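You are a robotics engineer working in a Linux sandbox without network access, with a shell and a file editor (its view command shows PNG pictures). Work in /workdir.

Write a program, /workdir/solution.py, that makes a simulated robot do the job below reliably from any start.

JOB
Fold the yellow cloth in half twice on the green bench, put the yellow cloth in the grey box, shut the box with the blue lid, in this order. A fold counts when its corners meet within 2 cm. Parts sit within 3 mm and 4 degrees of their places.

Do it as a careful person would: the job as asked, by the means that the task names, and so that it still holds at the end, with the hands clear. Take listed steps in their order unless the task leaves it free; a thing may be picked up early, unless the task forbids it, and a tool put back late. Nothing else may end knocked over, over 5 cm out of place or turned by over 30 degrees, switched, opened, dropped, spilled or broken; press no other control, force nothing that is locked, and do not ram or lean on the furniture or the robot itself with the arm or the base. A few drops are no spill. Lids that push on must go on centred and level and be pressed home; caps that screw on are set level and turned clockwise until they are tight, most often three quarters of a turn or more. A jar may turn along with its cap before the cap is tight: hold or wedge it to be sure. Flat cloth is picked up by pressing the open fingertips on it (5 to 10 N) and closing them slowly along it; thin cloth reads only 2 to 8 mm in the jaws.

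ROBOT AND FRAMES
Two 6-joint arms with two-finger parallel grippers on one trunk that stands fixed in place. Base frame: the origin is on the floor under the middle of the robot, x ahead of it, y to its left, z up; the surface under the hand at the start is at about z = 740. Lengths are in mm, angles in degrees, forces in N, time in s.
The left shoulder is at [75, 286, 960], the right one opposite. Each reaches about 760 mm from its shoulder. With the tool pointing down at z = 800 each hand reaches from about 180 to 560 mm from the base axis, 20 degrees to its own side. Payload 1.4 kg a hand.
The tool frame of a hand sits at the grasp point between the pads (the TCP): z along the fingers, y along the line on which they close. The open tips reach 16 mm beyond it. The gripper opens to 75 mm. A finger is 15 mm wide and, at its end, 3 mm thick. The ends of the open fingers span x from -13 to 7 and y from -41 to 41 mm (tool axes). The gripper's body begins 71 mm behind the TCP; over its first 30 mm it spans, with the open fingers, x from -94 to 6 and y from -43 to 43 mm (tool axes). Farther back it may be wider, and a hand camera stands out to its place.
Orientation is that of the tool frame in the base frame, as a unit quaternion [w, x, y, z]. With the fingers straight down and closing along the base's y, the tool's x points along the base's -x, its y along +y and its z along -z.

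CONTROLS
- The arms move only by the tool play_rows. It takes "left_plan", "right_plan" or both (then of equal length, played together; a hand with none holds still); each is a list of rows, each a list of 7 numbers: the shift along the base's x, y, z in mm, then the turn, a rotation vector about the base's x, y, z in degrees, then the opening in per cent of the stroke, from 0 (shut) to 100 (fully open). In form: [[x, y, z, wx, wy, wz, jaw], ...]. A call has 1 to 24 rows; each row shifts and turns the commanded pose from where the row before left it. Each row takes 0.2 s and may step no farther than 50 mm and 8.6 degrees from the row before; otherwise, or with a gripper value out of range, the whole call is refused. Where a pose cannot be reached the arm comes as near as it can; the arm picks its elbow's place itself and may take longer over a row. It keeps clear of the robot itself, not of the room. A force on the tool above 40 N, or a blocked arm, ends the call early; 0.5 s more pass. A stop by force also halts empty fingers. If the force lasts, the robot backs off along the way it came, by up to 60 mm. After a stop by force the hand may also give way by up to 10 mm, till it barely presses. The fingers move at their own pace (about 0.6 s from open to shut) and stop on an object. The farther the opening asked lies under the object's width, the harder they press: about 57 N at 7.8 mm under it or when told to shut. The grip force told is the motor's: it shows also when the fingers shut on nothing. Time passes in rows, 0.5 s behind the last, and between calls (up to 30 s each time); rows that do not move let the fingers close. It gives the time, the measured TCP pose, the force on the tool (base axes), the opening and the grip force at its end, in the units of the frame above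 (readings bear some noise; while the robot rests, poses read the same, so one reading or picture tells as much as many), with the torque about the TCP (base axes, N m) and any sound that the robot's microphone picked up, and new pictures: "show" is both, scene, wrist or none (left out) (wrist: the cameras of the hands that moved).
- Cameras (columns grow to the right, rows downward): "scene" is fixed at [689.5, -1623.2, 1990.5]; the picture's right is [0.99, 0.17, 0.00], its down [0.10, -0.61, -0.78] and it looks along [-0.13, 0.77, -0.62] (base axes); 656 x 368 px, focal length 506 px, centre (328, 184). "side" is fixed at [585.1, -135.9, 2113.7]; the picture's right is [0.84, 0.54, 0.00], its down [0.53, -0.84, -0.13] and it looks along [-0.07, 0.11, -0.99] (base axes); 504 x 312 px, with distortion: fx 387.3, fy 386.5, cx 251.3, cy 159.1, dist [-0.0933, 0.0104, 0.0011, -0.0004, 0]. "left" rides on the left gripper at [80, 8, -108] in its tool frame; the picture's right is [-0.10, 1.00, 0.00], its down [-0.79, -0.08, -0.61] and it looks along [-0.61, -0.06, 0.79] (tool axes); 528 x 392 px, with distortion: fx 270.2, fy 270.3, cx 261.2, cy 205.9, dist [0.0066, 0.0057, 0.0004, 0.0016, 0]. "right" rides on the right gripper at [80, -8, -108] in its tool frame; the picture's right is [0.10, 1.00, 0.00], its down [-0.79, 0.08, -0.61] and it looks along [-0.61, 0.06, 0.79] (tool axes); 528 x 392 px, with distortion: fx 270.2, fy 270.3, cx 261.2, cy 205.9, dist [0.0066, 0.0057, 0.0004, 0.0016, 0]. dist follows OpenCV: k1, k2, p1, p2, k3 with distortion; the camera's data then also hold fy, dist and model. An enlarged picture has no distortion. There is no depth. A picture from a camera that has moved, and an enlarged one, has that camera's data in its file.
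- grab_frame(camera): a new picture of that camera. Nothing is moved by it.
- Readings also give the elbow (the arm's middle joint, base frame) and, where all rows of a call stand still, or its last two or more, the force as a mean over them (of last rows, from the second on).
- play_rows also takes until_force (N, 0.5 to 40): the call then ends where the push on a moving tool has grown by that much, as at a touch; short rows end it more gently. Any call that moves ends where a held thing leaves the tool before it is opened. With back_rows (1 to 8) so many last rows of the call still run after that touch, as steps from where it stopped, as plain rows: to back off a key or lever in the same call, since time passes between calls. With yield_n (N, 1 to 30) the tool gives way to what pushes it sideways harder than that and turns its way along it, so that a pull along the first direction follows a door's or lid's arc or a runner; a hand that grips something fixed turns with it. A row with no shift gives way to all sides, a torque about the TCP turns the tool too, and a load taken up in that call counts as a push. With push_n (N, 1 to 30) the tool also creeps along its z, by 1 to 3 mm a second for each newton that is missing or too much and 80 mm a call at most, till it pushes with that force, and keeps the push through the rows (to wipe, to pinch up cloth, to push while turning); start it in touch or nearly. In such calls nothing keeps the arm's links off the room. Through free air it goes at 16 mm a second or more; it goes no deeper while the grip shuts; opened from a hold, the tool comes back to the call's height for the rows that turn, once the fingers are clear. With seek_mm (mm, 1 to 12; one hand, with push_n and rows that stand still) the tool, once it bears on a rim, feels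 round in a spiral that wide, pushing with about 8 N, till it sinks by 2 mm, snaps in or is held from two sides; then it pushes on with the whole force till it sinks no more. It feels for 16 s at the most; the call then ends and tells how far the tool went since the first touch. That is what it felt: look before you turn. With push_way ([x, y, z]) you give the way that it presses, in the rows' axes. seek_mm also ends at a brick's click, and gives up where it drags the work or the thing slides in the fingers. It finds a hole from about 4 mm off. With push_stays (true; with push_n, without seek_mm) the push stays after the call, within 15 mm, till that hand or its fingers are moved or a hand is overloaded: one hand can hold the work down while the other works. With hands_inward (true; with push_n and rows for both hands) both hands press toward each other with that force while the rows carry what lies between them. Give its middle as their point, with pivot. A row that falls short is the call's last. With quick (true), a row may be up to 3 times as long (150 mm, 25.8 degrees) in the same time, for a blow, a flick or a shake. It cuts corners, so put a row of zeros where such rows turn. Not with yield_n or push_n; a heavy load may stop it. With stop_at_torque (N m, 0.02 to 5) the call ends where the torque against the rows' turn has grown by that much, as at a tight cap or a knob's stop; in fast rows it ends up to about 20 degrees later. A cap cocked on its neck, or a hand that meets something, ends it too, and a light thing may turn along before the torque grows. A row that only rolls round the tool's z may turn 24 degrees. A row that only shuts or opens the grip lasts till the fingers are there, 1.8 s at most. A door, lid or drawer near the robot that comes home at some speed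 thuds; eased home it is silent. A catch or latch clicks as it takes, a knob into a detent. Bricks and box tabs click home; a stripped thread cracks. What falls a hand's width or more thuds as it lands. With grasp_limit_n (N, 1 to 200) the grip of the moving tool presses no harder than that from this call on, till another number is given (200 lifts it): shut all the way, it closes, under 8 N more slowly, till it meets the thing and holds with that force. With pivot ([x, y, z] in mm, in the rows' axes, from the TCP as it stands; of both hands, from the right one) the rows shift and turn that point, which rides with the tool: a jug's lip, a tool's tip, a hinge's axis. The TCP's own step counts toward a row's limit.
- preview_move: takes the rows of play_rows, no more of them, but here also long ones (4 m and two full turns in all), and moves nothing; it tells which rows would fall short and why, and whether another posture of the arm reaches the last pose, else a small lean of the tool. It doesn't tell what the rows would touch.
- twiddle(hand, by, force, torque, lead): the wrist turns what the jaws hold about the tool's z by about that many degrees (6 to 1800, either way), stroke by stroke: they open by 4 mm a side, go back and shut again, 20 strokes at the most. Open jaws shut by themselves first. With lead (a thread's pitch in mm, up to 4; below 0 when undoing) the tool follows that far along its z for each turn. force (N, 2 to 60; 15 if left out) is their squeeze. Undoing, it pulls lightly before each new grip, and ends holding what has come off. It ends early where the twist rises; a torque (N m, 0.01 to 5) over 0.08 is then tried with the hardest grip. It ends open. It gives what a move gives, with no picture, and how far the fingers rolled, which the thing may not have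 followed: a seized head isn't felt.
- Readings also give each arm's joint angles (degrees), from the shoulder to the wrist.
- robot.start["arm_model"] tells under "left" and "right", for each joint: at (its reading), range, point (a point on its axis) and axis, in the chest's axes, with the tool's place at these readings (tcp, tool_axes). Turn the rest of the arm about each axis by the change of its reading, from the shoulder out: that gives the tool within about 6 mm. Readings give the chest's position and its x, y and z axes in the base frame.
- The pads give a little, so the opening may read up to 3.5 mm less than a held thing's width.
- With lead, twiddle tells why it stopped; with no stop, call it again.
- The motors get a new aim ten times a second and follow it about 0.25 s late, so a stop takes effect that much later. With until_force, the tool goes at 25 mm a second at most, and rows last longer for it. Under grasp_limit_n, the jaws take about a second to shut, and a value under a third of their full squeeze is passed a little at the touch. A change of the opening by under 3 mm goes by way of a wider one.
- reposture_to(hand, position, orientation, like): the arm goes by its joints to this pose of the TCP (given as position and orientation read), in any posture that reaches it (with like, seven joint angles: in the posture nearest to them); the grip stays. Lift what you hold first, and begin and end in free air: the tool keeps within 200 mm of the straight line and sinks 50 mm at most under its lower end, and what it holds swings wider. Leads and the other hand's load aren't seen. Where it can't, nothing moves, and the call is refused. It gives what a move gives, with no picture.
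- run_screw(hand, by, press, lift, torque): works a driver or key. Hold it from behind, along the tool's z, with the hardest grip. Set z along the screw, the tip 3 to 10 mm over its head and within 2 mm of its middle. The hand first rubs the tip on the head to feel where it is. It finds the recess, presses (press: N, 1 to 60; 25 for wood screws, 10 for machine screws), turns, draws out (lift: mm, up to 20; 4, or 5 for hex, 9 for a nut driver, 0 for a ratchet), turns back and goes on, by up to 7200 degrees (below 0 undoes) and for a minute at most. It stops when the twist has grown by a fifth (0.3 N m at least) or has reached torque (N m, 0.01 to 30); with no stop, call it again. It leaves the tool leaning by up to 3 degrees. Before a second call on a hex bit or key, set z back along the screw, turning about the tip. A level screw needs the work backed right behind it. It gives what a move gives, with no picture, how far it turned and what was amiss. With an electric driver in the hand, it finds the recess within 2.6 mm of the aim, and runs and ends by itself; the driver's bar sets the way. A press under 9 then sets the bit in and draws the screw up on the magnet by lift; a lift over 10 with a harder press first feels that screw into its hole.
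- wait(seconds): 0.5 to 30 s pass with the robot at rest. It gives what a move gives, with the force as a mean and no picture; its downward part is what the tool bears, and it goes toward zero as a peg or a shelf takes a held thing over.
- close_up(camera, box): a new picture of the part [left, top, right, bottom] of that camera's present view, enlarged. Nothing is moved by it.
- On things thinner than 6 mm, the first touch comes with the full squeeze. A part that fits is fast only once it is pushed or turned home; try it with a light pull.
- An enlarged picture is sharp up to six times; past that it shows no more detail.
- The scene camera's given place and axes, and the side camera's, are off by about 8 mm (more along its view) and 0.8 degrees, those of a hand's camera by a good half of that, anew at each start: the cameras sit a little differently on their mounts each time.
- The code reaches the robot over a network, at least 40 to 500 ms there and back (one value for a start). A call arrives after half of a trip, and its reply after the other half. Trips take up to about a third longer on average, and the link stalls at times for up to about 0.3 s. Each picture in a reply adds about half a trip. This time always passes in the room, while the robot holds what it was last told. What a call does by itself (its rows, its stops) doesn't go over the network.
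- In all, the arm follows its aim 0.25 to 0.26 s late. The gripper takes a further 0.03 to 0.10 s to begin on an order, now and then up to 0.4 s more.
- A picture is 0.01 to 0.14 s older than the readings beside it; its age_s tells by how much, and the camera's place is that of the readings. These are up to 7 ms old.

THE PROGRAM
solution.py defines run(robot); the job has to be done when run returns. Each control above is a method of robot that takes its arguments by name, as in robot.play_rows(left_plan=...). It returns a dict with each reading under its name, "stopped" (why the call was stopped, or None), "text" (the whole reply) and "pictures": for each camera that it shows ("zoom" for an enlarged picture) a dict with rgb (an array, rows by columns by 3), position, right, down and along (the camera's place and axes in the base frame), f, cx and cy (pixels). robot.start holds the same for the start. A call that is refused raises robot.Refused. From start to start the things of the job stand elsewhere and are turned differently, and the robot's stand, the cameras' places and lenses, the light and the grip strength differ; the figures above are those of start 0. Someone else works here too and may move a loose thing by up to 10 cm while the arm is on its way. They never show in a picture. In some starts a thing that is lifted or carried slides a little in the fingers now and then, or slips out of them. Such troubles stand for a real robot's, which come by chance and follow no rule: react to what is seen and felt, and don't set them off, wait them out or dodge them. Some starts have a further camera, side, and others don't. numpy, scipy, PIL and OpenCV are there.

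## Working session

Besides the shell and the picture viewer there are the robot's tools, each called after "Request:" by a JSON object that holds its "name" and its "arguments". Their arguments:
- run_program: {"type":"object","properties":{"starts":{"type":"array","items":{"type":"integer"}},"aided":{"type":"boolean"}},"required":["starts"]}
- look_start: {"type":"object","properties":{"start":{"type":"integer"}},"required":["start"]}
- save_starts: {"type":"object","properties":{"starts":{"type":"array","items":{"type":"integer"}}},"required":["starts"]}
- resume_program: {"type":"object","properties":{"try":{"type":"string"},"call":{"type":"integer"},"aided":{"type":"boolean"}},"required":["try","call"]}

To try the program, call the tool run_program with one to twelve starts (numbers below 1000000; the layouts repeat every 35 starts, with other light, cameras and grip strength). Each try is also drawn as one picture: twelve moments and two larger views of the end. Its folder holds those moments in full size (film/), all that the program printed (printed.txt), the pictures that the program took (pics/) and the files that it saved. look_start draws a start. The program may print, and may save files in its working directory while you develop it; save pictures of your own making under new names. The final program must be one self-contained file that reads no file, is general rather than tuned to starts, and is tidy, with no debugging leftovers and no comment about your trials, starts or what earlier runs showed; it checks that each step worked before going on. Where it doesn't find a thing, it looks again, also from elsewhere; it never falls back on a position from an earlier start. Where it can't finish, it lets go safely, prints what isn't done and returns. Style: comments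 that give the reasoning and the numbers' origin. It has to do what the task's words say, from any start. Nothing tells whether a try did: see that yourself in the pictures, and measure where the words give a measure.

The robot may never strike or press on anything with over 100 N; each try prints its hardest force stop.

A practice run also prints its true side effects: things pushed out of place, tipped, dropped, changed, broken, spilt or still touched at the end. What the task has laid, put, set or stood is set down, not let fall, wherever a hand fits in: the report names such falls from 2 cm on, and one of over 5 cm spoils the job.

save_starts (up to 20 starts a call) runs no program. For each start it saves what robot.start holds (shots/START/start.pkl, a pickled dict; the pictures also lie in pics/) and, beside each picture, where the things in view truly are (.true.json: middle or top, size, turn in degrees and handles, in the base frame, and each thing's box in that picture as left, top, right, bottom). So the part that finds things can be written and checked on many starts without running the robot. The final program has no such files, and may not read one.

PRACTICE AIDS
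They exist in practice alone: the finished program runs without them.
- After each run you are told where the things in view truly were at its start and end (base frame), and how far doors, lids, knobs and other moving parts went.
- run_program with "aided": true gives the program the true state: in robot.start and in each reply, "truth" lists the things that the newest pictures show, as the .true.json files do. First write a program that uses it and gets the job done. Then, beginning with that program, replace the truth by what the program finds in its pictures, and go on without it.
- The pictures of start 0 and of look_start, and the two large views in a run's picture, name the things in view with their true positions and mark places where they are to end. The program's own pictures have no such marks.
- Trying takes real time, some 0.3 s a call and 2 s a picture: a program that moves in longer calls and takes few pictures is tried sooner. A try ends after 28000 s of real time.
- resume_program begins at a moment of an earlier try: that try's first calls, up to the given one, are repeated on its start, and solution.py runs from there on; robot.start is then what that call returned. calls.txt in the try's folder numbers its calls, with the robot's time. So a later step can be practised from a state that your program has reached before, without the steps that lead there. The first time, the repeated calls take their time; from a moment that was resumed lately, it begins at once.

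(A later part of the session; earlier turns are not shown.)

View /workdir/dev/m.png

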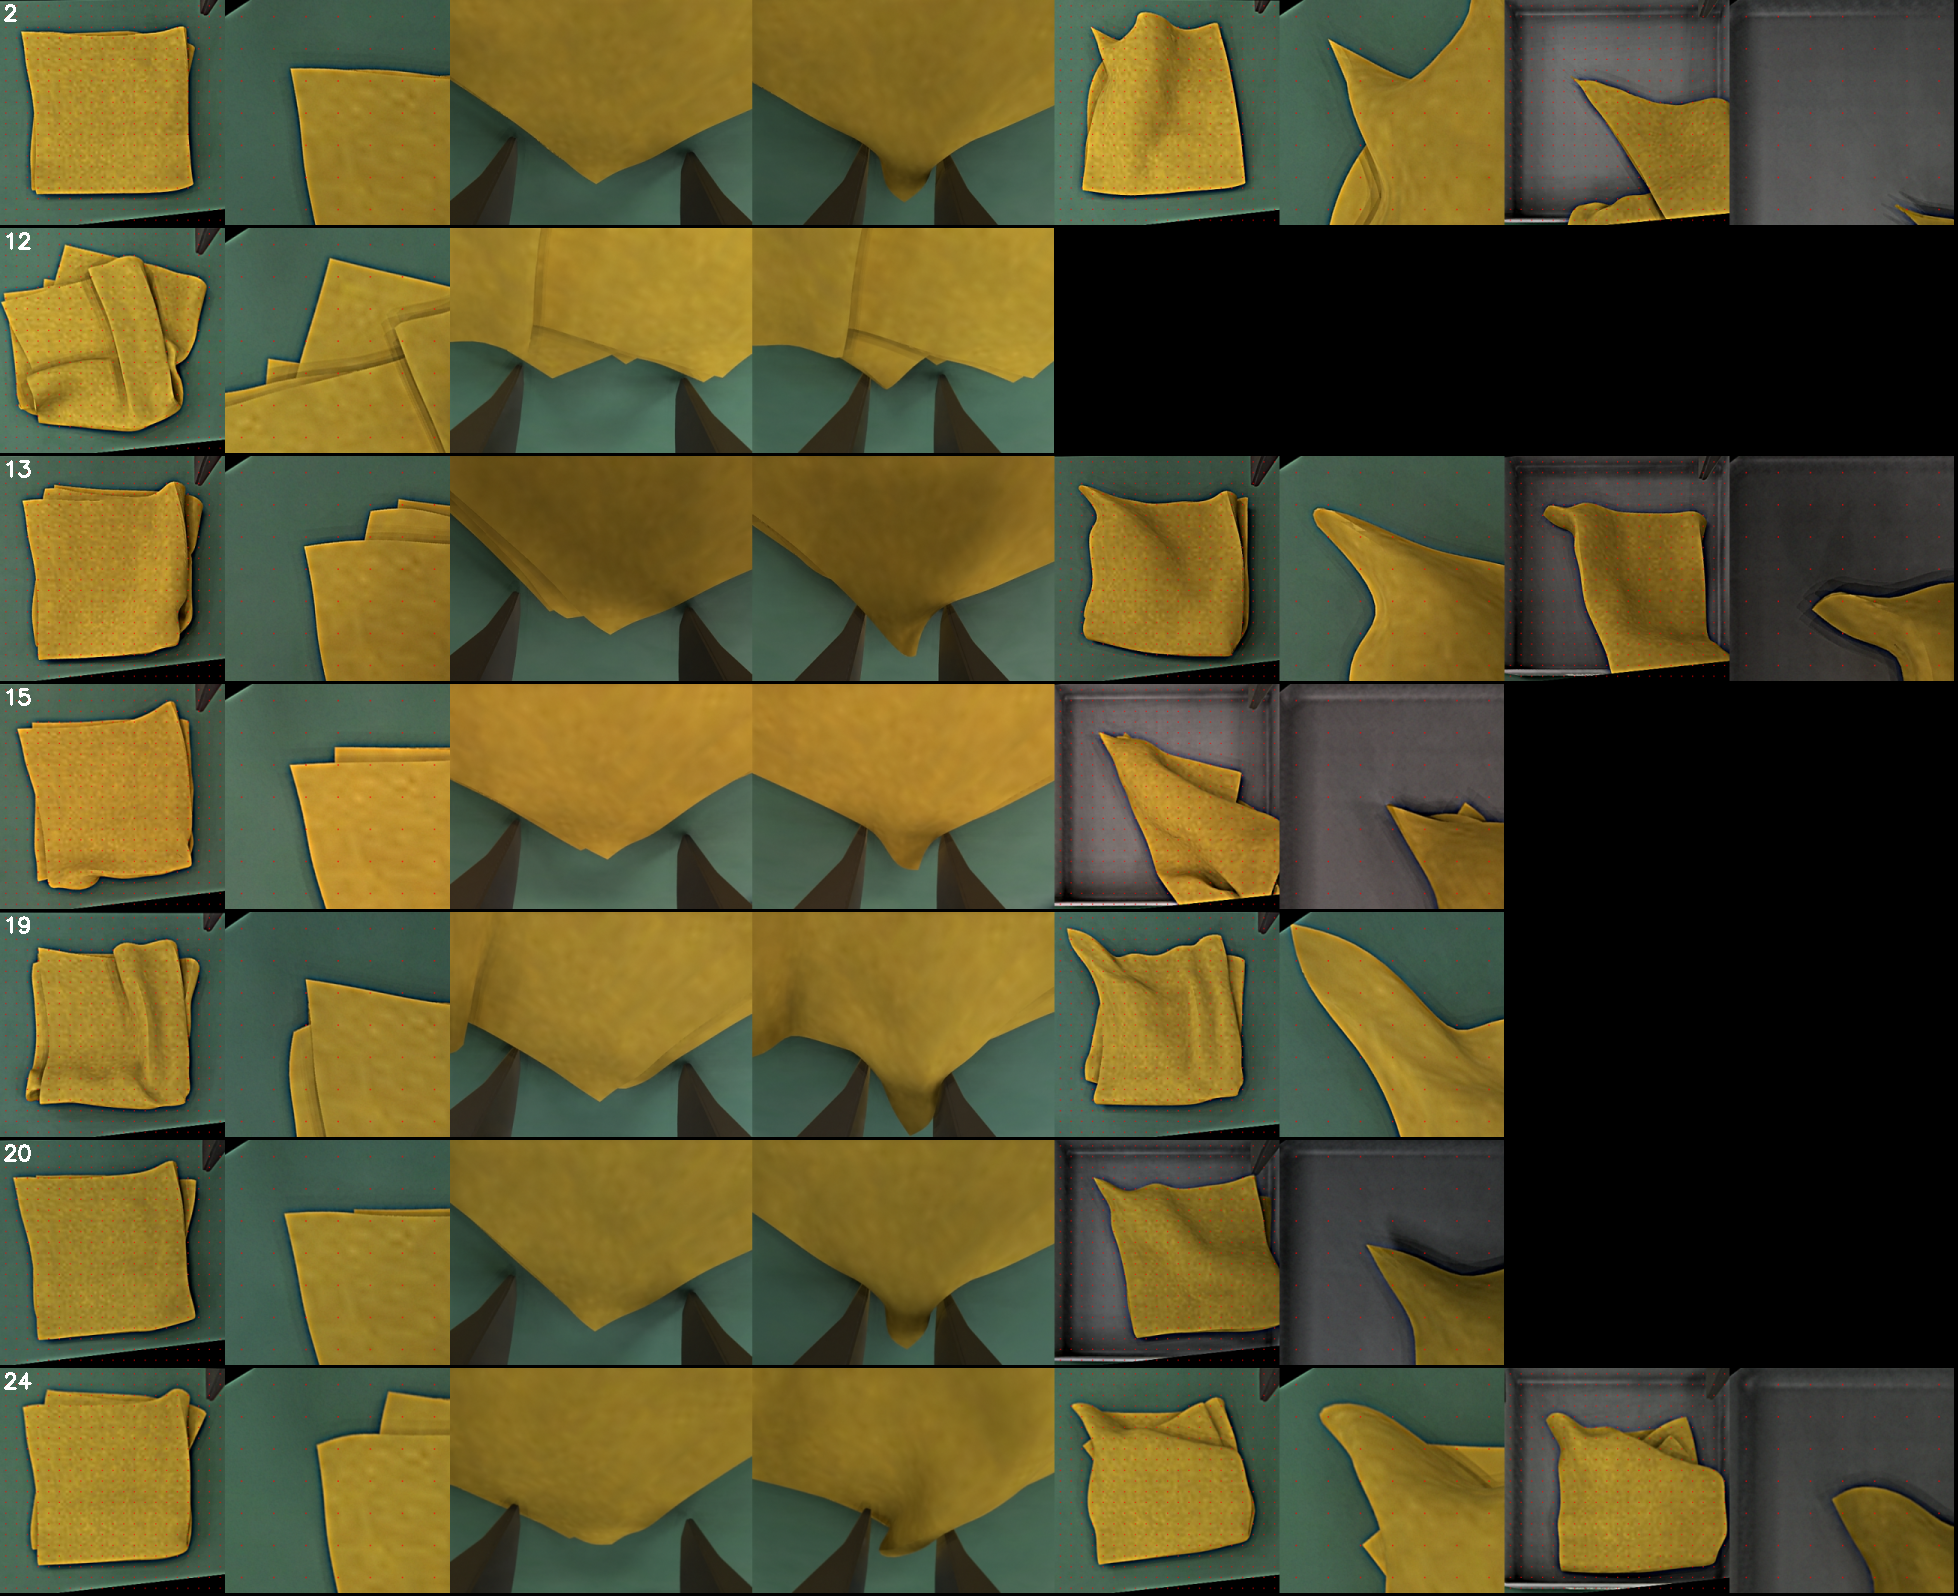

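```bash
cd /workdir && ls . src dev && wc -l src/* && cat src/a_base.py
```

```text
.:
__pycache__
dev
pics
runs
shots
solution.py
src
start0

dev:
_ck.py
_p.py
a_base_old.py
all_left.png
all_right.png
all_scene.png
all_side.png
an_cal.py
b.sh
b_job_old.py
boxes.py
cams.py
core.py
dbg.py
e1.py
e10.py
e11.py
e12.py
e13.py
e14.py
e15.py
e16.py
e17.py
e18.py
e19.py
e2.py
e20.py
e21.py
e22.py
e23.py
e24.py
e25.py
e27.py
e3.py
e4.py
e5.py
e6.py
e7.py
e8.py
e9.py
e_cal.py
ev.py
ex.py
f1.py
f1a.py
f2.py
fold.py
g.sh
kin.py
lay.py
lib0.py
list.py
m.png
m2.png
mk.sh
mkr.sh
mont.py
off.py
q1.py
r22.py
r25.py
res.sh
t1.py
t2.py
t_away.py
t_cal.py
t_flip.py
t_k.py
t_plan.py
t_reach.py
t_spat.py
t_sq.py
t_x.py
tips.py
v.sh
wrap.py
x.sh

src:
a_base.py
b_job.py
c_cloth.py
d_lid.py
dbg.py
  688 src/a_base.py
  117 src/b_job.py
  298 src/c_cloth.py
  119 src/d_lid.py
  169 src/dbg.py
 1391 total
import math
import re
from collections import namedtuple

import cv2
import numpy as np
from scipy import ndimage
from scipy.spatial.transform import Rotation

UP = np.array([0.0, 0.0, 1.0])
AHEAD = np.array([1.0, 0.0, 0.0])
DOWN = np.diag([-1.0, 1.0, -1.0])
JOINTS = [0, 1, 3, 4, 5, 6]
STROKE = 75.0
EMPTY = 0.8
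TIP = np.array([4.0, 0.0, 16.0])
APEX = np.array([7.0, 38.5, 14.0])
STIFFNESS = np.array([80.0, 80.0, 80.0, 10.0, 10.0, 10.0])
ERROR_MEAN = np.r_[np.zeros(6), 0.04, 0.06, 0.45, np.zeros(9)]
ERROR_SIGMA = np.r_[1.5, 1.5, 1.5, 3, 3, 3, 0.03, 0.04, 0.2, 4, 4, 8, 0.5, 0.5, 0.5, 15, 15, 15]
PLAY = np.array([0.2, 0.15, 0.15, 0.25, 0.25, 0.3])
EASINGS = sorted((math.hypot(tilt, twist), tilt, twist) for tilt in range(-30, 55, 5) for twist in range(0, 40, 6))
EDGE_TERMS = 5
CELL = 4.0
GRID = np.stack(np.meshgrid(np.arange(140, 900, CELL), np.arange(-640, 640, CELL), 0.0, indexing="ij"), -1)[:, :, 0]

Slab = namedtuple("Slab", "name colour half radius depth top knob")
LID = Slab("lid", "blue", 102.0, 10.0, 3.0, 9.0, 26.0)
BOX = Slab("box", "grey", 100.0, 9.0, 45.0, 45.0, 0.0)
KNOB = 13.0
# (z, least x, greatest x, half width at the least)
HULL = [(16, -13, 7, 0), (-12, -35, 15, 10), (-40, -60, 22, 20), (-71, -94, 30, 43), (-101, -94, 105, 43)]


class Trouble(Exception):
    """A step did not work."""


def turn(degrees):
    return cv2.Rodrigues(np.radians(np.asarray(degrees, float)))[0]


def turn_vector(matrix):
    return np.degrees(Rotation.from_matrix(matrix).as_rotvec())


def unit(v):
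    return np.asarray(v, float) / np.linalg.norm(v)


def heading(degrees):
    return np.array([np.cos(np.radians(degrees)), np.sin(np.radians(degrees)), 0.0])


def bearing(v):
    return np.degrees(np.arctan2(v[1], v[0]))


def wrap(degrees, period=360.0):
    return (degrees + period / 2) % period - period / 2


def hand_axes(yaw=0.0, tilt=0.0):
    return turn([0, 0, yaw]) @ turn([0, -tilt, 0]) @ DOWN


def fit(blocks, mean, sigma, scales, first=None):
    x = np.array(mean if first is None else first, float)
    weight = 1.0 / np.asarray(sigma, float) ** 2
    for scale in scales:
        normal, slope = np.diag(weight), weight * (x - mean)
        for function, index in blocks:
            part = x[index]
            miss = function(part)
            if len(miss) == 0:
                continue
            jac = np.array([function(part + 1e-3 * e) - miss for e in np.eye(len(part))]).T / 1e-3
            trust = 1.0 / (1.0 + (miss / scale) ** 2)
            normal[np.ix_(index, index)] += jac.T @ (jac * trust[:, None])
            slope[index] += jac.T @ (trust * miss)
        x -= np.linalg.solve(normal, slope)
    return x


class Arm:
    def __init__(self, name, start):
        self.name = name
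        self.side = 1 if name == "left" else -1
        model, chest = start["arm_model"][name], np.array(start["chest position"])
        self.zero = np.array(model["at"])[JOINTS]
        self.limits = np.array(model["range"])[JOINTS]
        self.points = np.array(model["point"])[JOINTS] + chest
        self.axes = np.array([unit(a) for a in np.array(model["axis"])[JOINTS]])
        self.tool = (np.array(model["tcp"]) + chest,
                     Rotation.from_matrix(np.array(model["tool_axes"]).T).as_matrix())
        self.base = self.points[0]
        place, rot, points, _ = self.chain(np.array([0, 0, 90, 90, 90, 0]))
        self.shoulder = points[1] - self.base
        self.wrist = rot.T @ (np.array([points[5][0], place[1], points[4][2]]) - place)
        forearm = points[3] - points[2]
        self.lengths = points[2][2] - points[1][2], np.linalg.norm(forearm), points[3][2] - points[4][2]
        self.crook = math.atan2(forearm[2], forearm[0])
        self.errors = ERROR_MEAN.copy()
        self.trim = np.zeros(6)
        self.read(start)
        self.command = self.chain(self.angles)[:2]
        self.adrift = True
        self.jaw = self.width
        place, axes = camera_pose(start["pictures"][name])
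        self.mount = (self.command[1].T @ (place - self.command[0]), self.command[1].T @ axes)

    def read(self, reply):
        self.angles = np.array(reply[self.name + "_joint angles"])[JOINTS]
        self.width = reply[self.name + "_gripper_width"]
        self.force = np.array(reply.get(self.name + "_mean force", reply[self.name + "_ft_force"]))

    def chain(self, angles):
        rot, shift, points, axes = np.eye(3), np.zeros(3), [], []
        for point, axis, angle in zip(self.points, self.axes, angles - self.zero):
            points.append(rot @ point + shift)
            axes.append(rot @ axis)
            rot = rot @ turn(axis * angle)
            shift = points[-1] - rot @ point
        return rot @ self.tool[0] + shift, rot @ self.tool[1], np.array(points), np.array(axes)

    def moments(self, angles):
        place, rot, points, axes = self.chain(angles)
        masses = [(2, points[2], 9.0), (3, points[3], 8.0), (6, place + rot @ [-40, 0, -120], 12.0)]
        return np.array([sum(np.cross(at - points[j], -UP * newtons) @ axes[j] / 1000
                             for link, at, newtons in masses if link > j) for j in (1, 2, 3)])

    def slack(self, angles, errors=None, moments=None):
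        errors = self.errors if errors is None else errors
        moments = self.moments(angles) if moments is None else moments
        return errors[:6] + np.r_[0, errors[6:9] * moments, 0, 0]

    def pose(self):
        place, rot = self.chain(self.angles + self.slack(self.angles))[:2]
        return place + self.errors[15:], rot

    def tip(self):
        place, rot = self.pose()
        return place + rot @ TIP

    def lens(self, errors=None):
        errors = self.errors if errors is None else errors
        return self.mount[0] + self.mount[1] @ errors[9:12], self.mount[1] @ turn(errors[12:15])

    def camera(self, angles, errors=None, moments=None, play=0.0):
        errors = self.errors if errors is None else errors
        place, rot = self.chain(angles + self.slack(angles, errors, moments) + play)[:2]
        offset, axes = self.lens(errors)
        return place + errors[15:] + rot @ offset, rot @ axes

    def solve(self, place, rot, margin=0.0):
        wrist = place - self.errors[15:] + rot @ self.wrist - self.base
        swing = math.atan2(wrist[1], wrist[0])
        cos, sin = math.cos(swing), math.sin(swing)
        x, _, z = (np.array([[cos, sin, 0], [-sin, cos, 0], [0, 0, 1]]) @ rot).T
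        pitch = math.atan2(z[0], z[2]) % (2 * math.pi)
        level = np.array([math.cos(pitch), 0, -math.sin(pitch)])
        roll = math.atan2(x @ [-z[1] * math.sin(pitch), math.hypot(z[0], z[2]), -z[1] * math.cos(pitch)], x @ level)
        upper, fore, link = self.lengths
        out = math.hypot(wrist[0], wrist[1]) - self.shoulder[0] - link * math.sin(pitch)
        high = wrist[2] - self.shoulder[2] - link * math.cos(pitch)
        bend = (out ** 2 + high ** 2 - upper ** 2 - fore ** 2) / (2 * upper * fore)
        if abs(bend) > math.cos(math.radians(3 * margin)):
            return None
        bend = math.acos(bend)
        lift = math.atan2(out, high) - math.atan2(fore * math.sin(bend), upper + fore * math.cos(bend))
        elbow = bend + self.crook
        angles = np.degrees([-self.side * swing, lift, elbow, pitch - lift - elbow,
                             math.pi / 2 + self.side * math.asin(z[1]), -self.side * roll])
        inside = (angles > self.limits[:, 0] + margin).all() and (angles < self.limits[:, 1] - margin).all()
        return angles if inside else None

    def reaches(self, tip, rot, margin=6.0):
        place = tip - rot @ TIP
        camera, palm = place + rot @ self.mount[0] - self.base, place - 100 * rot[:, 2] - self.base
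        clear = (camera[0] > 130 or camera[2] > -40) and palm[0] > 170
        return clear and self.solve(place, rot, margin) is not None

    def ease(self, tip, rot, margin=6.0):
        """The reachable axes nearest to the wanted ones, and how far they differ."""
        swing = bearing(tip - self.base)
        back = -np.sign(wrap(bearing(-rot[:, 0]) - swing))
        for cost, tilt, twist in EASINGS:
            eased = turn(heading(swing - 90) * tilt) @ turn(UP * back * twist) @ rot
            if self.reaches(tip, eased, margin):
                return eased, cost
        return rot, np.inf

    def aim(self, tip, rot):
        angles = self.solve(tip - rot @ TIP, rot)
        if angles is None:
            raise Trouble(f"the {self.name} hand cannot reach {np.round(tip)}")
        return angles - self.slack(angles)

    def order(self, tip, rot, push=None):
        angles = self.aim(tip, rot)
        if push is not None:
            points, axes = self.chain(angles)[2:]
            angles = angles + np.degrees(np.cross(axes, tip - points) @ push / 1000 / STIFFNESS)
        return self.chain(angles + self.trim)[:2]


def camera_pose(picture):
    axes = np.c_[picture["right"], picture["down"], picture["along"]]
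    return np.array(picture["position"], float), Rotation.from_matrix(axes).as_matrix()


class View:
    def __init__(self, picture, arm=None):
        self.rgb = picture["rgb"]
        self.arm = arm
        self.angles = None if arm is None else arm.angles.copy()
        self.place, self.axes = camera_pose(picture) if arm is None else arm.camera(arm.angles)
        self.focal = picture["f"]
        self.matrix = np.array([[picture["f"], 0, picture["cx"] - 0.5],
                                [0, picture.get("fy", picture["f"]), picture["cy"] - 0.5], [0, 0, 1]])
        self.dist = np.array(picture.get("dist", np.zeros(5)), float)
        hsv = cv2.cvtColor(cv2.GaussianBlur(self.rgb, (0, 0), 0.7), cv2.COLOR_RGB2HSV).astype(int)
        hue, sat, val = 2 * hsv[..., 0], hsv[..., 1], hsv[..., 2]
        self.yellow = (hue > 32) & (hue < 70) & (sat > 145) & (val > 35)
        self.green = (hue > 80) & (hue < 190) & (sat > 45) & (val > 18)
        self.blue = (hue > 205) & (hue < 250) & (sat > 80) & (val > 40)
        self.grey = (sat < 60) & (val > 55) & ~self.green

    def rays(self, pixels):
        if len(pixels) == 0:
            return np.zeros((0, 3))
        flat = cv2.undistortPoints(np.array(pixels, float).reshape(-1, 1, 2), self.matrix, self.dist)
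        return np.c_[flat.reshape(-1, 2), np.ones(len(pixels))]

    def on_level(self, pixels, z):
        rays = self.rays(pixels) @ self.axes.T
        return self.place + rays * ((z - self.place[2]) / np.minimum(rays[:, 2:], -1e-3))

    def pixels(self, points):
        local = (np.asarray(points, float).reshape(-1, 3) - self.place) @ self.axes
        flat = local[:, :2] / np.maximum(local[:, 2:], 1e-6)
        ahead = (local[:, 2] > 1) & (np.abs(flat).max(axis=1) < 1.5)
        x, y = np.where(ahead[:, None], flat, 0.0).T
        k1, k2, p1, p2, k3 = self.dist
        r2 = x * x + y * y
        radial = 1 + r2 * (k1 + r2 * (k2 + r2 * k3))
        bent = np.c_[x * radial + 2 * p1 * x * y + p2 * (r2 + 2 * x * x),
                     y * radial + p1 * (r2 + 2 * y * y) + 2 * p2 * x * y]
        return np.where(ahead[:, None], bent * np.diag(self.matrix)[:2] + self.matrix[:2, 2], -1e4)

    def at(self, image, pixels, order=0):
        pixels = np.asarray(pixels)
        return ndimage.map_coordinates(image, [pixels[..., 1], pixels[..., 0]], order=order)

    def border(self, mask, outside, shade, every=5):
        """Sub-pixel points where the mask meets the outside mask."""
        labels, _ = ndimage.label(mask)
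        mask = mask & (np.bincount(labels.ravel())[labels] > 300)
        contours = cv2.findContours(mask.astype(np.uint8), cv2.RETR_EXTERNAL, cv2.CHAIN_APPROX_NONE)[0]
        if not contours:
            return np.zeros((0, 2))
        pixels = np.vstack([c[::every, 0] for c in contours])
        pixels = pixels[((pixels > 6) & (pixels < np.array(mask.shape[::-1]) - 7)).all(axis=1)]
        slope = np.dstack(np.gradient(cv2.GaussianBlur(mask.astype(np.float32), (0, 0), 2))[::-1])
        out = -slope[pixels[:, 1], pixels[:, 0]]
        out /= np.linalg.norm(out, axis=1, keepdims=True) + 1e-9
        keep = self.at(outside, pixels + 5 * out) & self.at(outside, pixels + 3 * out)
        pixels, out = pixels[keep], out[keep]
        steps = np.arange(-4, 4.01, 0.25)
        profile = self.at(shade, pixels[:, None] + steps[:, None] * out[:, None], 1)
        high, low = profile[:, :4].mean(axis=1), profile[:, -4:].mean(axis=1)
        share = np.clip((profile - low[:, None]) / (high - low + 1e-6)[:, None], 0, 1)
        return pixels + out * (0.25 * share.sum(axis=1) - 4.125)[:, None]

    def yellowness(self):
        return self.rgb.astype(np.float32) @ np.float32([1.0, 0.3, -0.8])

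    def rim(self, mask, every=3):
        rgb = self.rgb.astype(np.float32)
        return self.border(mask, self.green, rgb @ np.float32([0.5, -1.0, 0.5]), every)

    def cloth_border(self, every=5):
        return self.border(self.yellow, self.green, self.yellowness(), every)


def finger_apexes(view):
    """Pixels of the two finger ends, each only where cloth lies behind it."""
    arm, found = view.arm, {}
    shade = view.yellowness()
    for sign in (1, -1):
        local = (APEX * [1, sign, 1] - arm.mount[0]) @ arm.mount[1]
        u, v = np.round(view.matrix @ local / local[2])[:2].astype(int)
        left, top = u - 40, v - 35
        patch, cloth = shade[top:v + 35, left:u + 40], view.yellow[top:v + 35, left:u + 40]
        if cloth.mean() < 0.3:
            continue
        bright, dark = np.median(patch[cloth]), np.percentile(patch, 2)
        fine = cv2.resize(patch, None, fx=4, fy=4, interpolation=cv2.INTER_LINEAR)
        labels, _ = ndimage.label(fine < (bright + dark) / 2)
        lowest = labels[-1][labels[-1] > 0]
        if len(lowest) == 0:
            continue
        rows, columns = np.nonzero(labels == np.bincount(lowest).argmax())
        end = rows < rows.min() + 8
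        apex = np.array([left + (columns[end].mean() + 0.5) / 4 - 0.5, top + rows.min() / 4 - 0.5])
        around = np.linspace(np.pi, 2 * np.pi, 9)
        if rows.min() > 8 and np.ptp(columns[end]) < 40 and view.at(
                view.yellow, apex + 6 * np.c_[np.cos(around), np.sin(around)]).all():
< truncated lines 411-506 >
...s, x[-6:])
            place, axes = cameras[key]
            ways = rays @ axes.T
            depth = (x[8] + 1.5 - place[2]) / np.minimum(ways[:, 2], -0.05)
            off, normals = outline_miss(place[:2] + ways[:, :2] * depth[:, None],
                                        x[:8].reshape(4, 2), x[9:shape].reshape(4, -1))
            slant = np.abs(ways[:, 2]) / np.hypot(ways[:, 2], (ways[:, :2] * normals).sum(axis=1))
            return off * slant * view.focal / depth / 0.7
        return miss

    def apex_block(view, sign, ray):
        def miss(x):
            offset, axes = view.arm.lens(x)
            local = (APEX * [1, sign, 1] - offset) @ axes
            return (local[:2] / local[2] - ray[:2]) * view.focal / 0.7
        return miss

    def square(x):
        sides = np.linalg.norm(x.reshape(4, 2) - np.roll(x.reshape(4, 2), 1, axis=0), axis=1)
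        return np.r_[(sides - sides.mean()) / 4, (np.linalg.norm(x[:2] - x[4:6]) - np.linalg.norm(x[2:4] - x[6:])) / 10]

    def anchor_block(arm):
        angles = np.mean([view.angles for view in views if view.arm is arm], axis=0)
        read, moments = arm.chain(angles)[0], arm.moments(angles)
        return lambda x: (arm.chain(angles + arm.slack(angles, x, moments))[0] + x[15:] - read) / 4

    blocks += [(square, np.arange(8))] + [(anchor_block(arm), own[arm]) for arm in arms]
    for view in views:
        play = sum(map(len, mean)) + np.arange(6)
        mean.append(np.zeros(6))
        sigma.append(PLAY)
        pixels = view.cloth_border()
        near = np.linalg.norm(view.on_level(pixels, bench) - corners.mean(axis=0), axis=1) < 300
        edges.append((edge_block(view, view.rays(pixels[near]), view.arm.moments(view.angles)),
                      np.r_[np.arange(shape), own[view.arm], play]))
        blocks += [(apex_block(view, sign, view.rays([pixel])[0]), own[view.arm])
                   for sign, pixel in finger_apexes(view).items()]
    x = fit(edges + blocks, np.concatenate(mean), np.concatenate(sigma), [60, 40, 25, 15, 10, 6, 4, 3, 2, 2, 2, 2])
    for arm in arms:
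        arm.errors = x[own[arm]]
    misses = [np.percentile(np.abs(f(x[i])), 75) * 0.7 if len(f(x[i])) else 0.0 for f, i in edges]
    play = np.abs([x[i[-6:]] / PLAY for _, i in edges]).max()
    note("calibrate", x[8], np.round(misses, 2).tolist(), play, len(blocks) - 3)  #D
    return Sheet(np.c_[x[:8].reshape(4, 2), np.full(4, x[8])], x[9:shape].reshape(4, -1)), max(misses) < 1.5 and play < 4


def spot_slab(views, slab, height):
    """Rough pose of the box or lid: a square rimmed with its colour, with green all round it."""
    counts = np.zeros((3, GRID[..., 0].size))
    for view in views:
        pixels = view.pixels(GRID + UP * height)
        counts += [view.at(mask, pixels) for mask in (getattr(view, slab.colour), view.yellow, view.green)]
    seen = counts.sum(axis=0).reshape(GRID.shape[:2]) > 0
    own, yellow, green = (counts / (counts.sum(axis=0) + 1e-6)).reshape(3, *GRID.shape[:2]).astype(np.float32)
    reach = np.arange(-38, 39) * CELL
    offsets = np.stack(np.meshgrid(reach, reach, 0.0, indexing="ij"), -1)[:, :, 0]
    best = 0.0, None
    for yaw in range(-42, 48, 6):
        out = np.abs(offsets @ turn(UP * yaw)).max(axis=-1) - slab.half
        score = 1.0
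        for share, low, high in ((own + yellow, -slab.half - 1, -2), (own, -18, -2), (green + 0.4 * ~seen, 2, 18)):
            zone = ((out > low) & (out < high)).astype(np.float32)
            score = score * cv2.filter2D(share.astype(np.float32), -1, zone / zone.sum(), borderType=cv2.BORDER_CONSTANT)
        if score.max() > best[0]:
            best = score.max(), (GRID.reshape(-1, 3)[score.argmax()] + UP * height, turn(UP * yaw))
    note("spot", slab.name, best[0], best[1] and (best[1][0], bearing(best[1][1][:, 0])))  #D
    return best[1] if best[0] > 0.25 else None


def trace_slab(views, slab, guess, sigma, gate=25.0):
    """Fits the silhouette; gives the pose and how many of the four sides were seen to fit."""
    rays = [view.rays(view.rim(getattr(view, slab.colour))) @ view.axes.T for view in views]
    eyes = np.vstack([np.tile(view.place, (len(own), 1)) for view, own in zip(views, rays)])
    rays = np.vstack(rays)
    steep = rays[:, 2] < -0.3
    eyes, rays = eyes[steep], rays[steep]

    def pose(x):
        return guess[0] + x[:3], turn(x[3:]) @ guess[1]

    def grazes(x):
        place, rot = pose(x)
        start, way = (eyes - place) @ rot, rays @ rot
        depth = (np.linspace(0, -slab.depth, 2 + int(slab.depth / 6)) - start[:, 2:]) / way[:, 2:]
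        points = start[:, None, :2] + way[:, None, :2] * depth[..., None]
        corner = np.abs(points) - (slab.half - slab.radius)
        out = np.linalg.norm(np.maximum(corner, 0), axis=-1) + np.minimum(corner.max(axis=-1), 0) - slab.radius
        return out.min(axis=1), points[np.arange(len(out)), out.argmin(axis=1)]

    near = np.abs(grazes(np.zeros(6))[0]) < gate
    eyes, rays = eyes[near], rays[near]
    x = fit([(lambda x: grazes(x)[0], np.arange(6))], np.zeros(6), sigma, [15, 10, 6, 3, 2, 1, 1, 0.7])
    out, points = grazes(x)
    points = points[np.abs(out) < 1.5]
    sides = np.bincount(np.round(np.arctan2(points[:, 1], points[:, 0]) / (np.pi / 2)).astype(int) % 4, minlength=4)
    note("trace", slab.name, pose(x)[0], turn_vector(pose(x)[1]), sides, len(out), np.round(np.median(np.abs(out)), 2) if len(out) else None)  #D
    return pose(x), int((sides >= 10).sum())


def between(a, b, t):
    return a[0] + t * (b[0] - a[0]), turn(t * turn_vector(b[1] @ a[1].T)) @ a[1]


def viewpoint(arm, target, distance, yaw, tilt=0.0, ahead=22.0):
    """A pose from which the hand camera sees the target, `ahead` degrees off the tool's z."""
    for extra in range(0, 60, 5):
        rot = turn(heading(bearing(target - arm.base) - 90) * extra) @ hand_axes(yaw, tilt)
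        sight = rot @ [-np.sin(np.radians(ahead)), 0, np.cos(np.radians(ahead))]
        tip = target - distance * sight + rot @ (TIP - arm.mount[0])
        if arm.reaches(tip, rot):
            return tip, rot
    return None


class Rig:
    def __init__(self, robot):
        self.robot = robot
        self.left, self.right = self.arms = [Arm(name, robot.start) for name in ("left", "right")]
        self.fixed = [name for name in ("scene", "side") if name in robot.start["pictures"]]
        self.bench = 740.0
        self.reply = robot.start
        self.free = np.zeros(GRID.shape[:2], bool)
        self.places = {"cloth": None, "box": None, "lid": None}

    def play(self, commands, jaws=None, **options):
        """commands: arm -> list of commanded poses, one for each row."""
        count, done = len(next(iter(commands.values()))), 0
        while done < count:
            part, plans = range(done, min(done + 24, count)), {}
            for arm, poses in commands.items():
                rows = plans[arm.name + "_plan"] = []
                for k in part:
                    arm.jaw = arm.jaw if jaws is None else jaws[k]
                    step = np.r_[poses[k][0] - arm.command[0], turn_vector(poses[k][1] @ arm.command[1].T)]
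                    step /= max(1.0, np.linalg.norm(step[:3]) / 49, np.linalg.norm(step[3:]) / 8.5)
                    rows.append([*step.tolist(), float(np.clip(100 * arm.jaw / STROKE, 0, 100))])
                    arm.command = arm.command[0] + step[:3], turn(step[3:]) @ arm.command[1]
            self.reply = self.robot.play_rows(**plans, **options)
            for arm in self.arms:
                arm.read(self.reply)
            stopped, done = self.reply["stopped"] or "", part.stop
            if stopped or "out of reach" in self.reply["text"]:
                note("STOPPED", self.reply["time_s"], [k.replace("out of reach, approached as far as the arm can","short")[:105] for k in self.reply["text"].split("\n") if not re.match("(left|right|chest|time)[_ ][a-z_ ]*:|stops so|.*joints allow", k)], [a.width for a in commands])  #D
                for arm in commands:
                    if stopped or arm.name + " hand out of reach" in self.reply["text"]:
                        arm.command, arm.adrift = arm.chain(arm.angles)[:2], True
                row = re.search(r"row (\d+)", stopped)
                if not (row and "left the tool" in stopped and all(arm.width > EMPTY for arm in commands)):
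                    return False
                done = min(part.start + int(row.group(1)), count - 1)
        return True

    def follow(self, tracks, speed, jaw=None, **options):
        """tracks: arm -> commanded poses to pass through; speed in mm/s."""
        tracks = {arm: [arm.command] + list(track) for arm, track in tracks.items()}
        cost = np.max([[max(np.linalg.norm(b[0] - a[0]) / (0.2 * speed),
                            np.linalg.norm(turn_vector(b[1] @ a[1].T)) / min(8.0, 0.1 * speed), 1e-6)
                        for a, b in zip(track, track[1:])] for track in tracks.values()], axis=0)
        marks = np.r_[0, np.cumsum(cost)]
        pace = np.ones(int(np.ceil(marks[-1])) + 1)
        pace[0] = pace[-1] = 0.5
        where = np.interp(np.cumsum(pace) / pace.sum() * marks[-1], marks, np.arange(len(marks)))
        legs = np.minimum(where.astype(int), len(cost) - 1)
        commands = {arm: [between(track[k], track[k + 1], w - k) for k, w in zip(legs, where)]
                    for arm, track in tracks.items()}
        return self.play(commands, None if jaw is None else [jaw] * len(where), **options)

    def move(self, stations, speed=100.0, jaw=None):
        """stations: a list of dicts arm -> (tip, axes), passed in straight lines."""
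        if not self.follow({arm: [arm.order(*poses[arm]) for poses in stations] for arm in stations[0]}, speed, jaw):
            raise Trouble("a move was cut short")

    def travel(self, goals, jaw=None):
        tracks = {}
        for arm, (tip, rot) in goals.items():
            arm.trim = np.zeros(6)
            goal = arm.aim(tip, rot)
            track = [arm.chain(arm.angles + t * (goal - arm.angles))[:2] for t in np.linspace(0, 1, 9)]
            floor = min(track[0][0][2], track[-1][0][2])
            tracks[arm] = [(place + UP * max(0.0, floor - place[2]), axes) for place, axes in track[1:]]
        if not self.follow(tracks, 220.0, jaw):
            return False
        for arm in goals:
            if arm.adrift:
                self.anchor(arm)
        return True

    def allows(self, stations):
        """Asks the robot whether it would pass these stations clear of itself."""
        plans = {}
        for arm in stations[0]:
            if any(arm.solve(poses[arm][0] - poses[arm][1] @ TIP, poses[arm][1]) is None for poses in stations):
                return False
            track = [arm.command] + [arm.order(*poses[arm]) for poses in stations]
            plans[arm.name + "_plan"] = [[*(b[0] - a[0]).tolist(), *turn_vector(b[1] @ a[1].T).tolist(), min(100.0, 100 * arm.jaw / STROKE)]
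                                         for a, b in zip(track, track[1:])]
        text = self.robot.preview_move(**plans)["text"]
        if "fall short" in text: note("preview", text[:150])  #D
        return "fall short" not in text

    def anchor(self, arm):
        x, y, z, w = Rotation.from_matrix(arm.command[1]).as_quat()
        try:
            self.reply = self.robot.reposture_to(hand=arm.name, position=arm.command[0].tolist(), orientation=[w, x, y, z],
                                                 like=self.reply[arm.name + "_joint angles"])
        except self.robot.Refused:
            return
        arm.read(self.reply)
        arm.adrift = False

    def settle(self, poses, tolerance=1.0):
        for _ in range(3):
            off = {arm: pose for arm, pose in poses.items()
                   if np.linalg.norm((arm.tip() - pose[0]) * [1, 1, 0.5]) > tolerance
                   or np.linalg.norm(turn_vector(arm.pose()[1] @ pose[1].T)) > 0.5 * tolerance}
            if not off:
                break
            for arm, pose in off.items():
                arm.trim = np.clip(arm.trim + 0.8 * (arm.aim(*pose) - arm.angles), -2, 2)
            self.play({arm: [arm.order(*pose)] * 2 for arm, pose in off.items()})
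        show(self, "settled", list(poses), poses)  #D

    def press(self, poses, force):
        tracks = {arm: [arm.order(tip - UP, rot), arm.order(tip, rot, -force * UP)] for arm, (tip, rot) in poses.items()}
        if not self.follow(tracks, 40.0):
            raise Trouble("the hand met something on its way down")

    def hold(self, arms, jaws):
        return self.play({arm: [arm.command] * len(jaws) for arm in arms}, jaws)

    def home(self, arm):
        return np.array([280.0, arm.side * 330.0, self.bench + 220]), hand_axes()

    def look(self, arm):
        return View(self.robot.grab_frame(camera=arm.name)["pictures"][arm.name], arm)

    def look_fixed(self):
        return [View(self.robot.grab_frame(camera=name)["pictures"][name]) for name in self.fixed]

    def chart(self, views):
        free, taken = False, False
        for view in views:
            pixels = view.pixels(GRID + UP * self.bench)
            free = free | view.at(view.green | view.yellow, pixels)
            taken = taken | view.at(view.blue | view.grey, pixels)
        self.free = np.where(free | taken, free, self.free.ravel()).reshape(self.free.shape)

    def room(self):
        """A function: how far points lie inside the free part of the bench (below 0: outside)."""
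        free = ndimage.binary_closing(self.free, iterations=2)
        depth = CELL * (ndimage.distance_transform_edt(free) - ndimage.distance_transform_edt(~free))
        return lambda points: ndimage.map_coordinates(depth, ((points - GRID[0, 0])[:, :2] / CELL).T, order=1, mode="nearest")

    def gap(self, points):
        """How near the points come to the box, the lid or its knob."""
        least = np.inf
        for slab in (BOX, LID):
            pose = self.places[slab.name]
            if pose is not None:
                local = (points - pose[0]) @ pose[1]
                for half, top in ((slab.half, 0.0), (KNOB, slab.knob)):
                    out = np.c_[np.abs(local[:, :2]) - half, local[:, 2] - top]
                    least = min(least, (np.linalg.norm(np.maximum(out, 0), axis=1) + np.minimum(out.max(axis=1), 0)).min())
        return least


def hull(stations, jaw):
    """Points on the outside of the hands at these stations."""
    local = np.array([(x, sign * max(half, jaw / 2 + 4), z) for z, low, high, half in HULL
                      for x in np.linspace(low, high, 5) for sign in (-1, 0, 1)]) - TIP
    return np.vstack([tip + local @ rot.T for poses in stations for tip, rot in poses.values()])


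def eased(poses):
    return {arm: (tip, arm.ease(tip, rot)[0]) for arm, (tip, rot) in poses.items()}


def shifted(poses, shift):
    return {arm: (tip + shift, rot) for arm, (tip, rot) in poses.items()}


def raised(poses, height):
    return eased(shifted(poses, UP * height))
```

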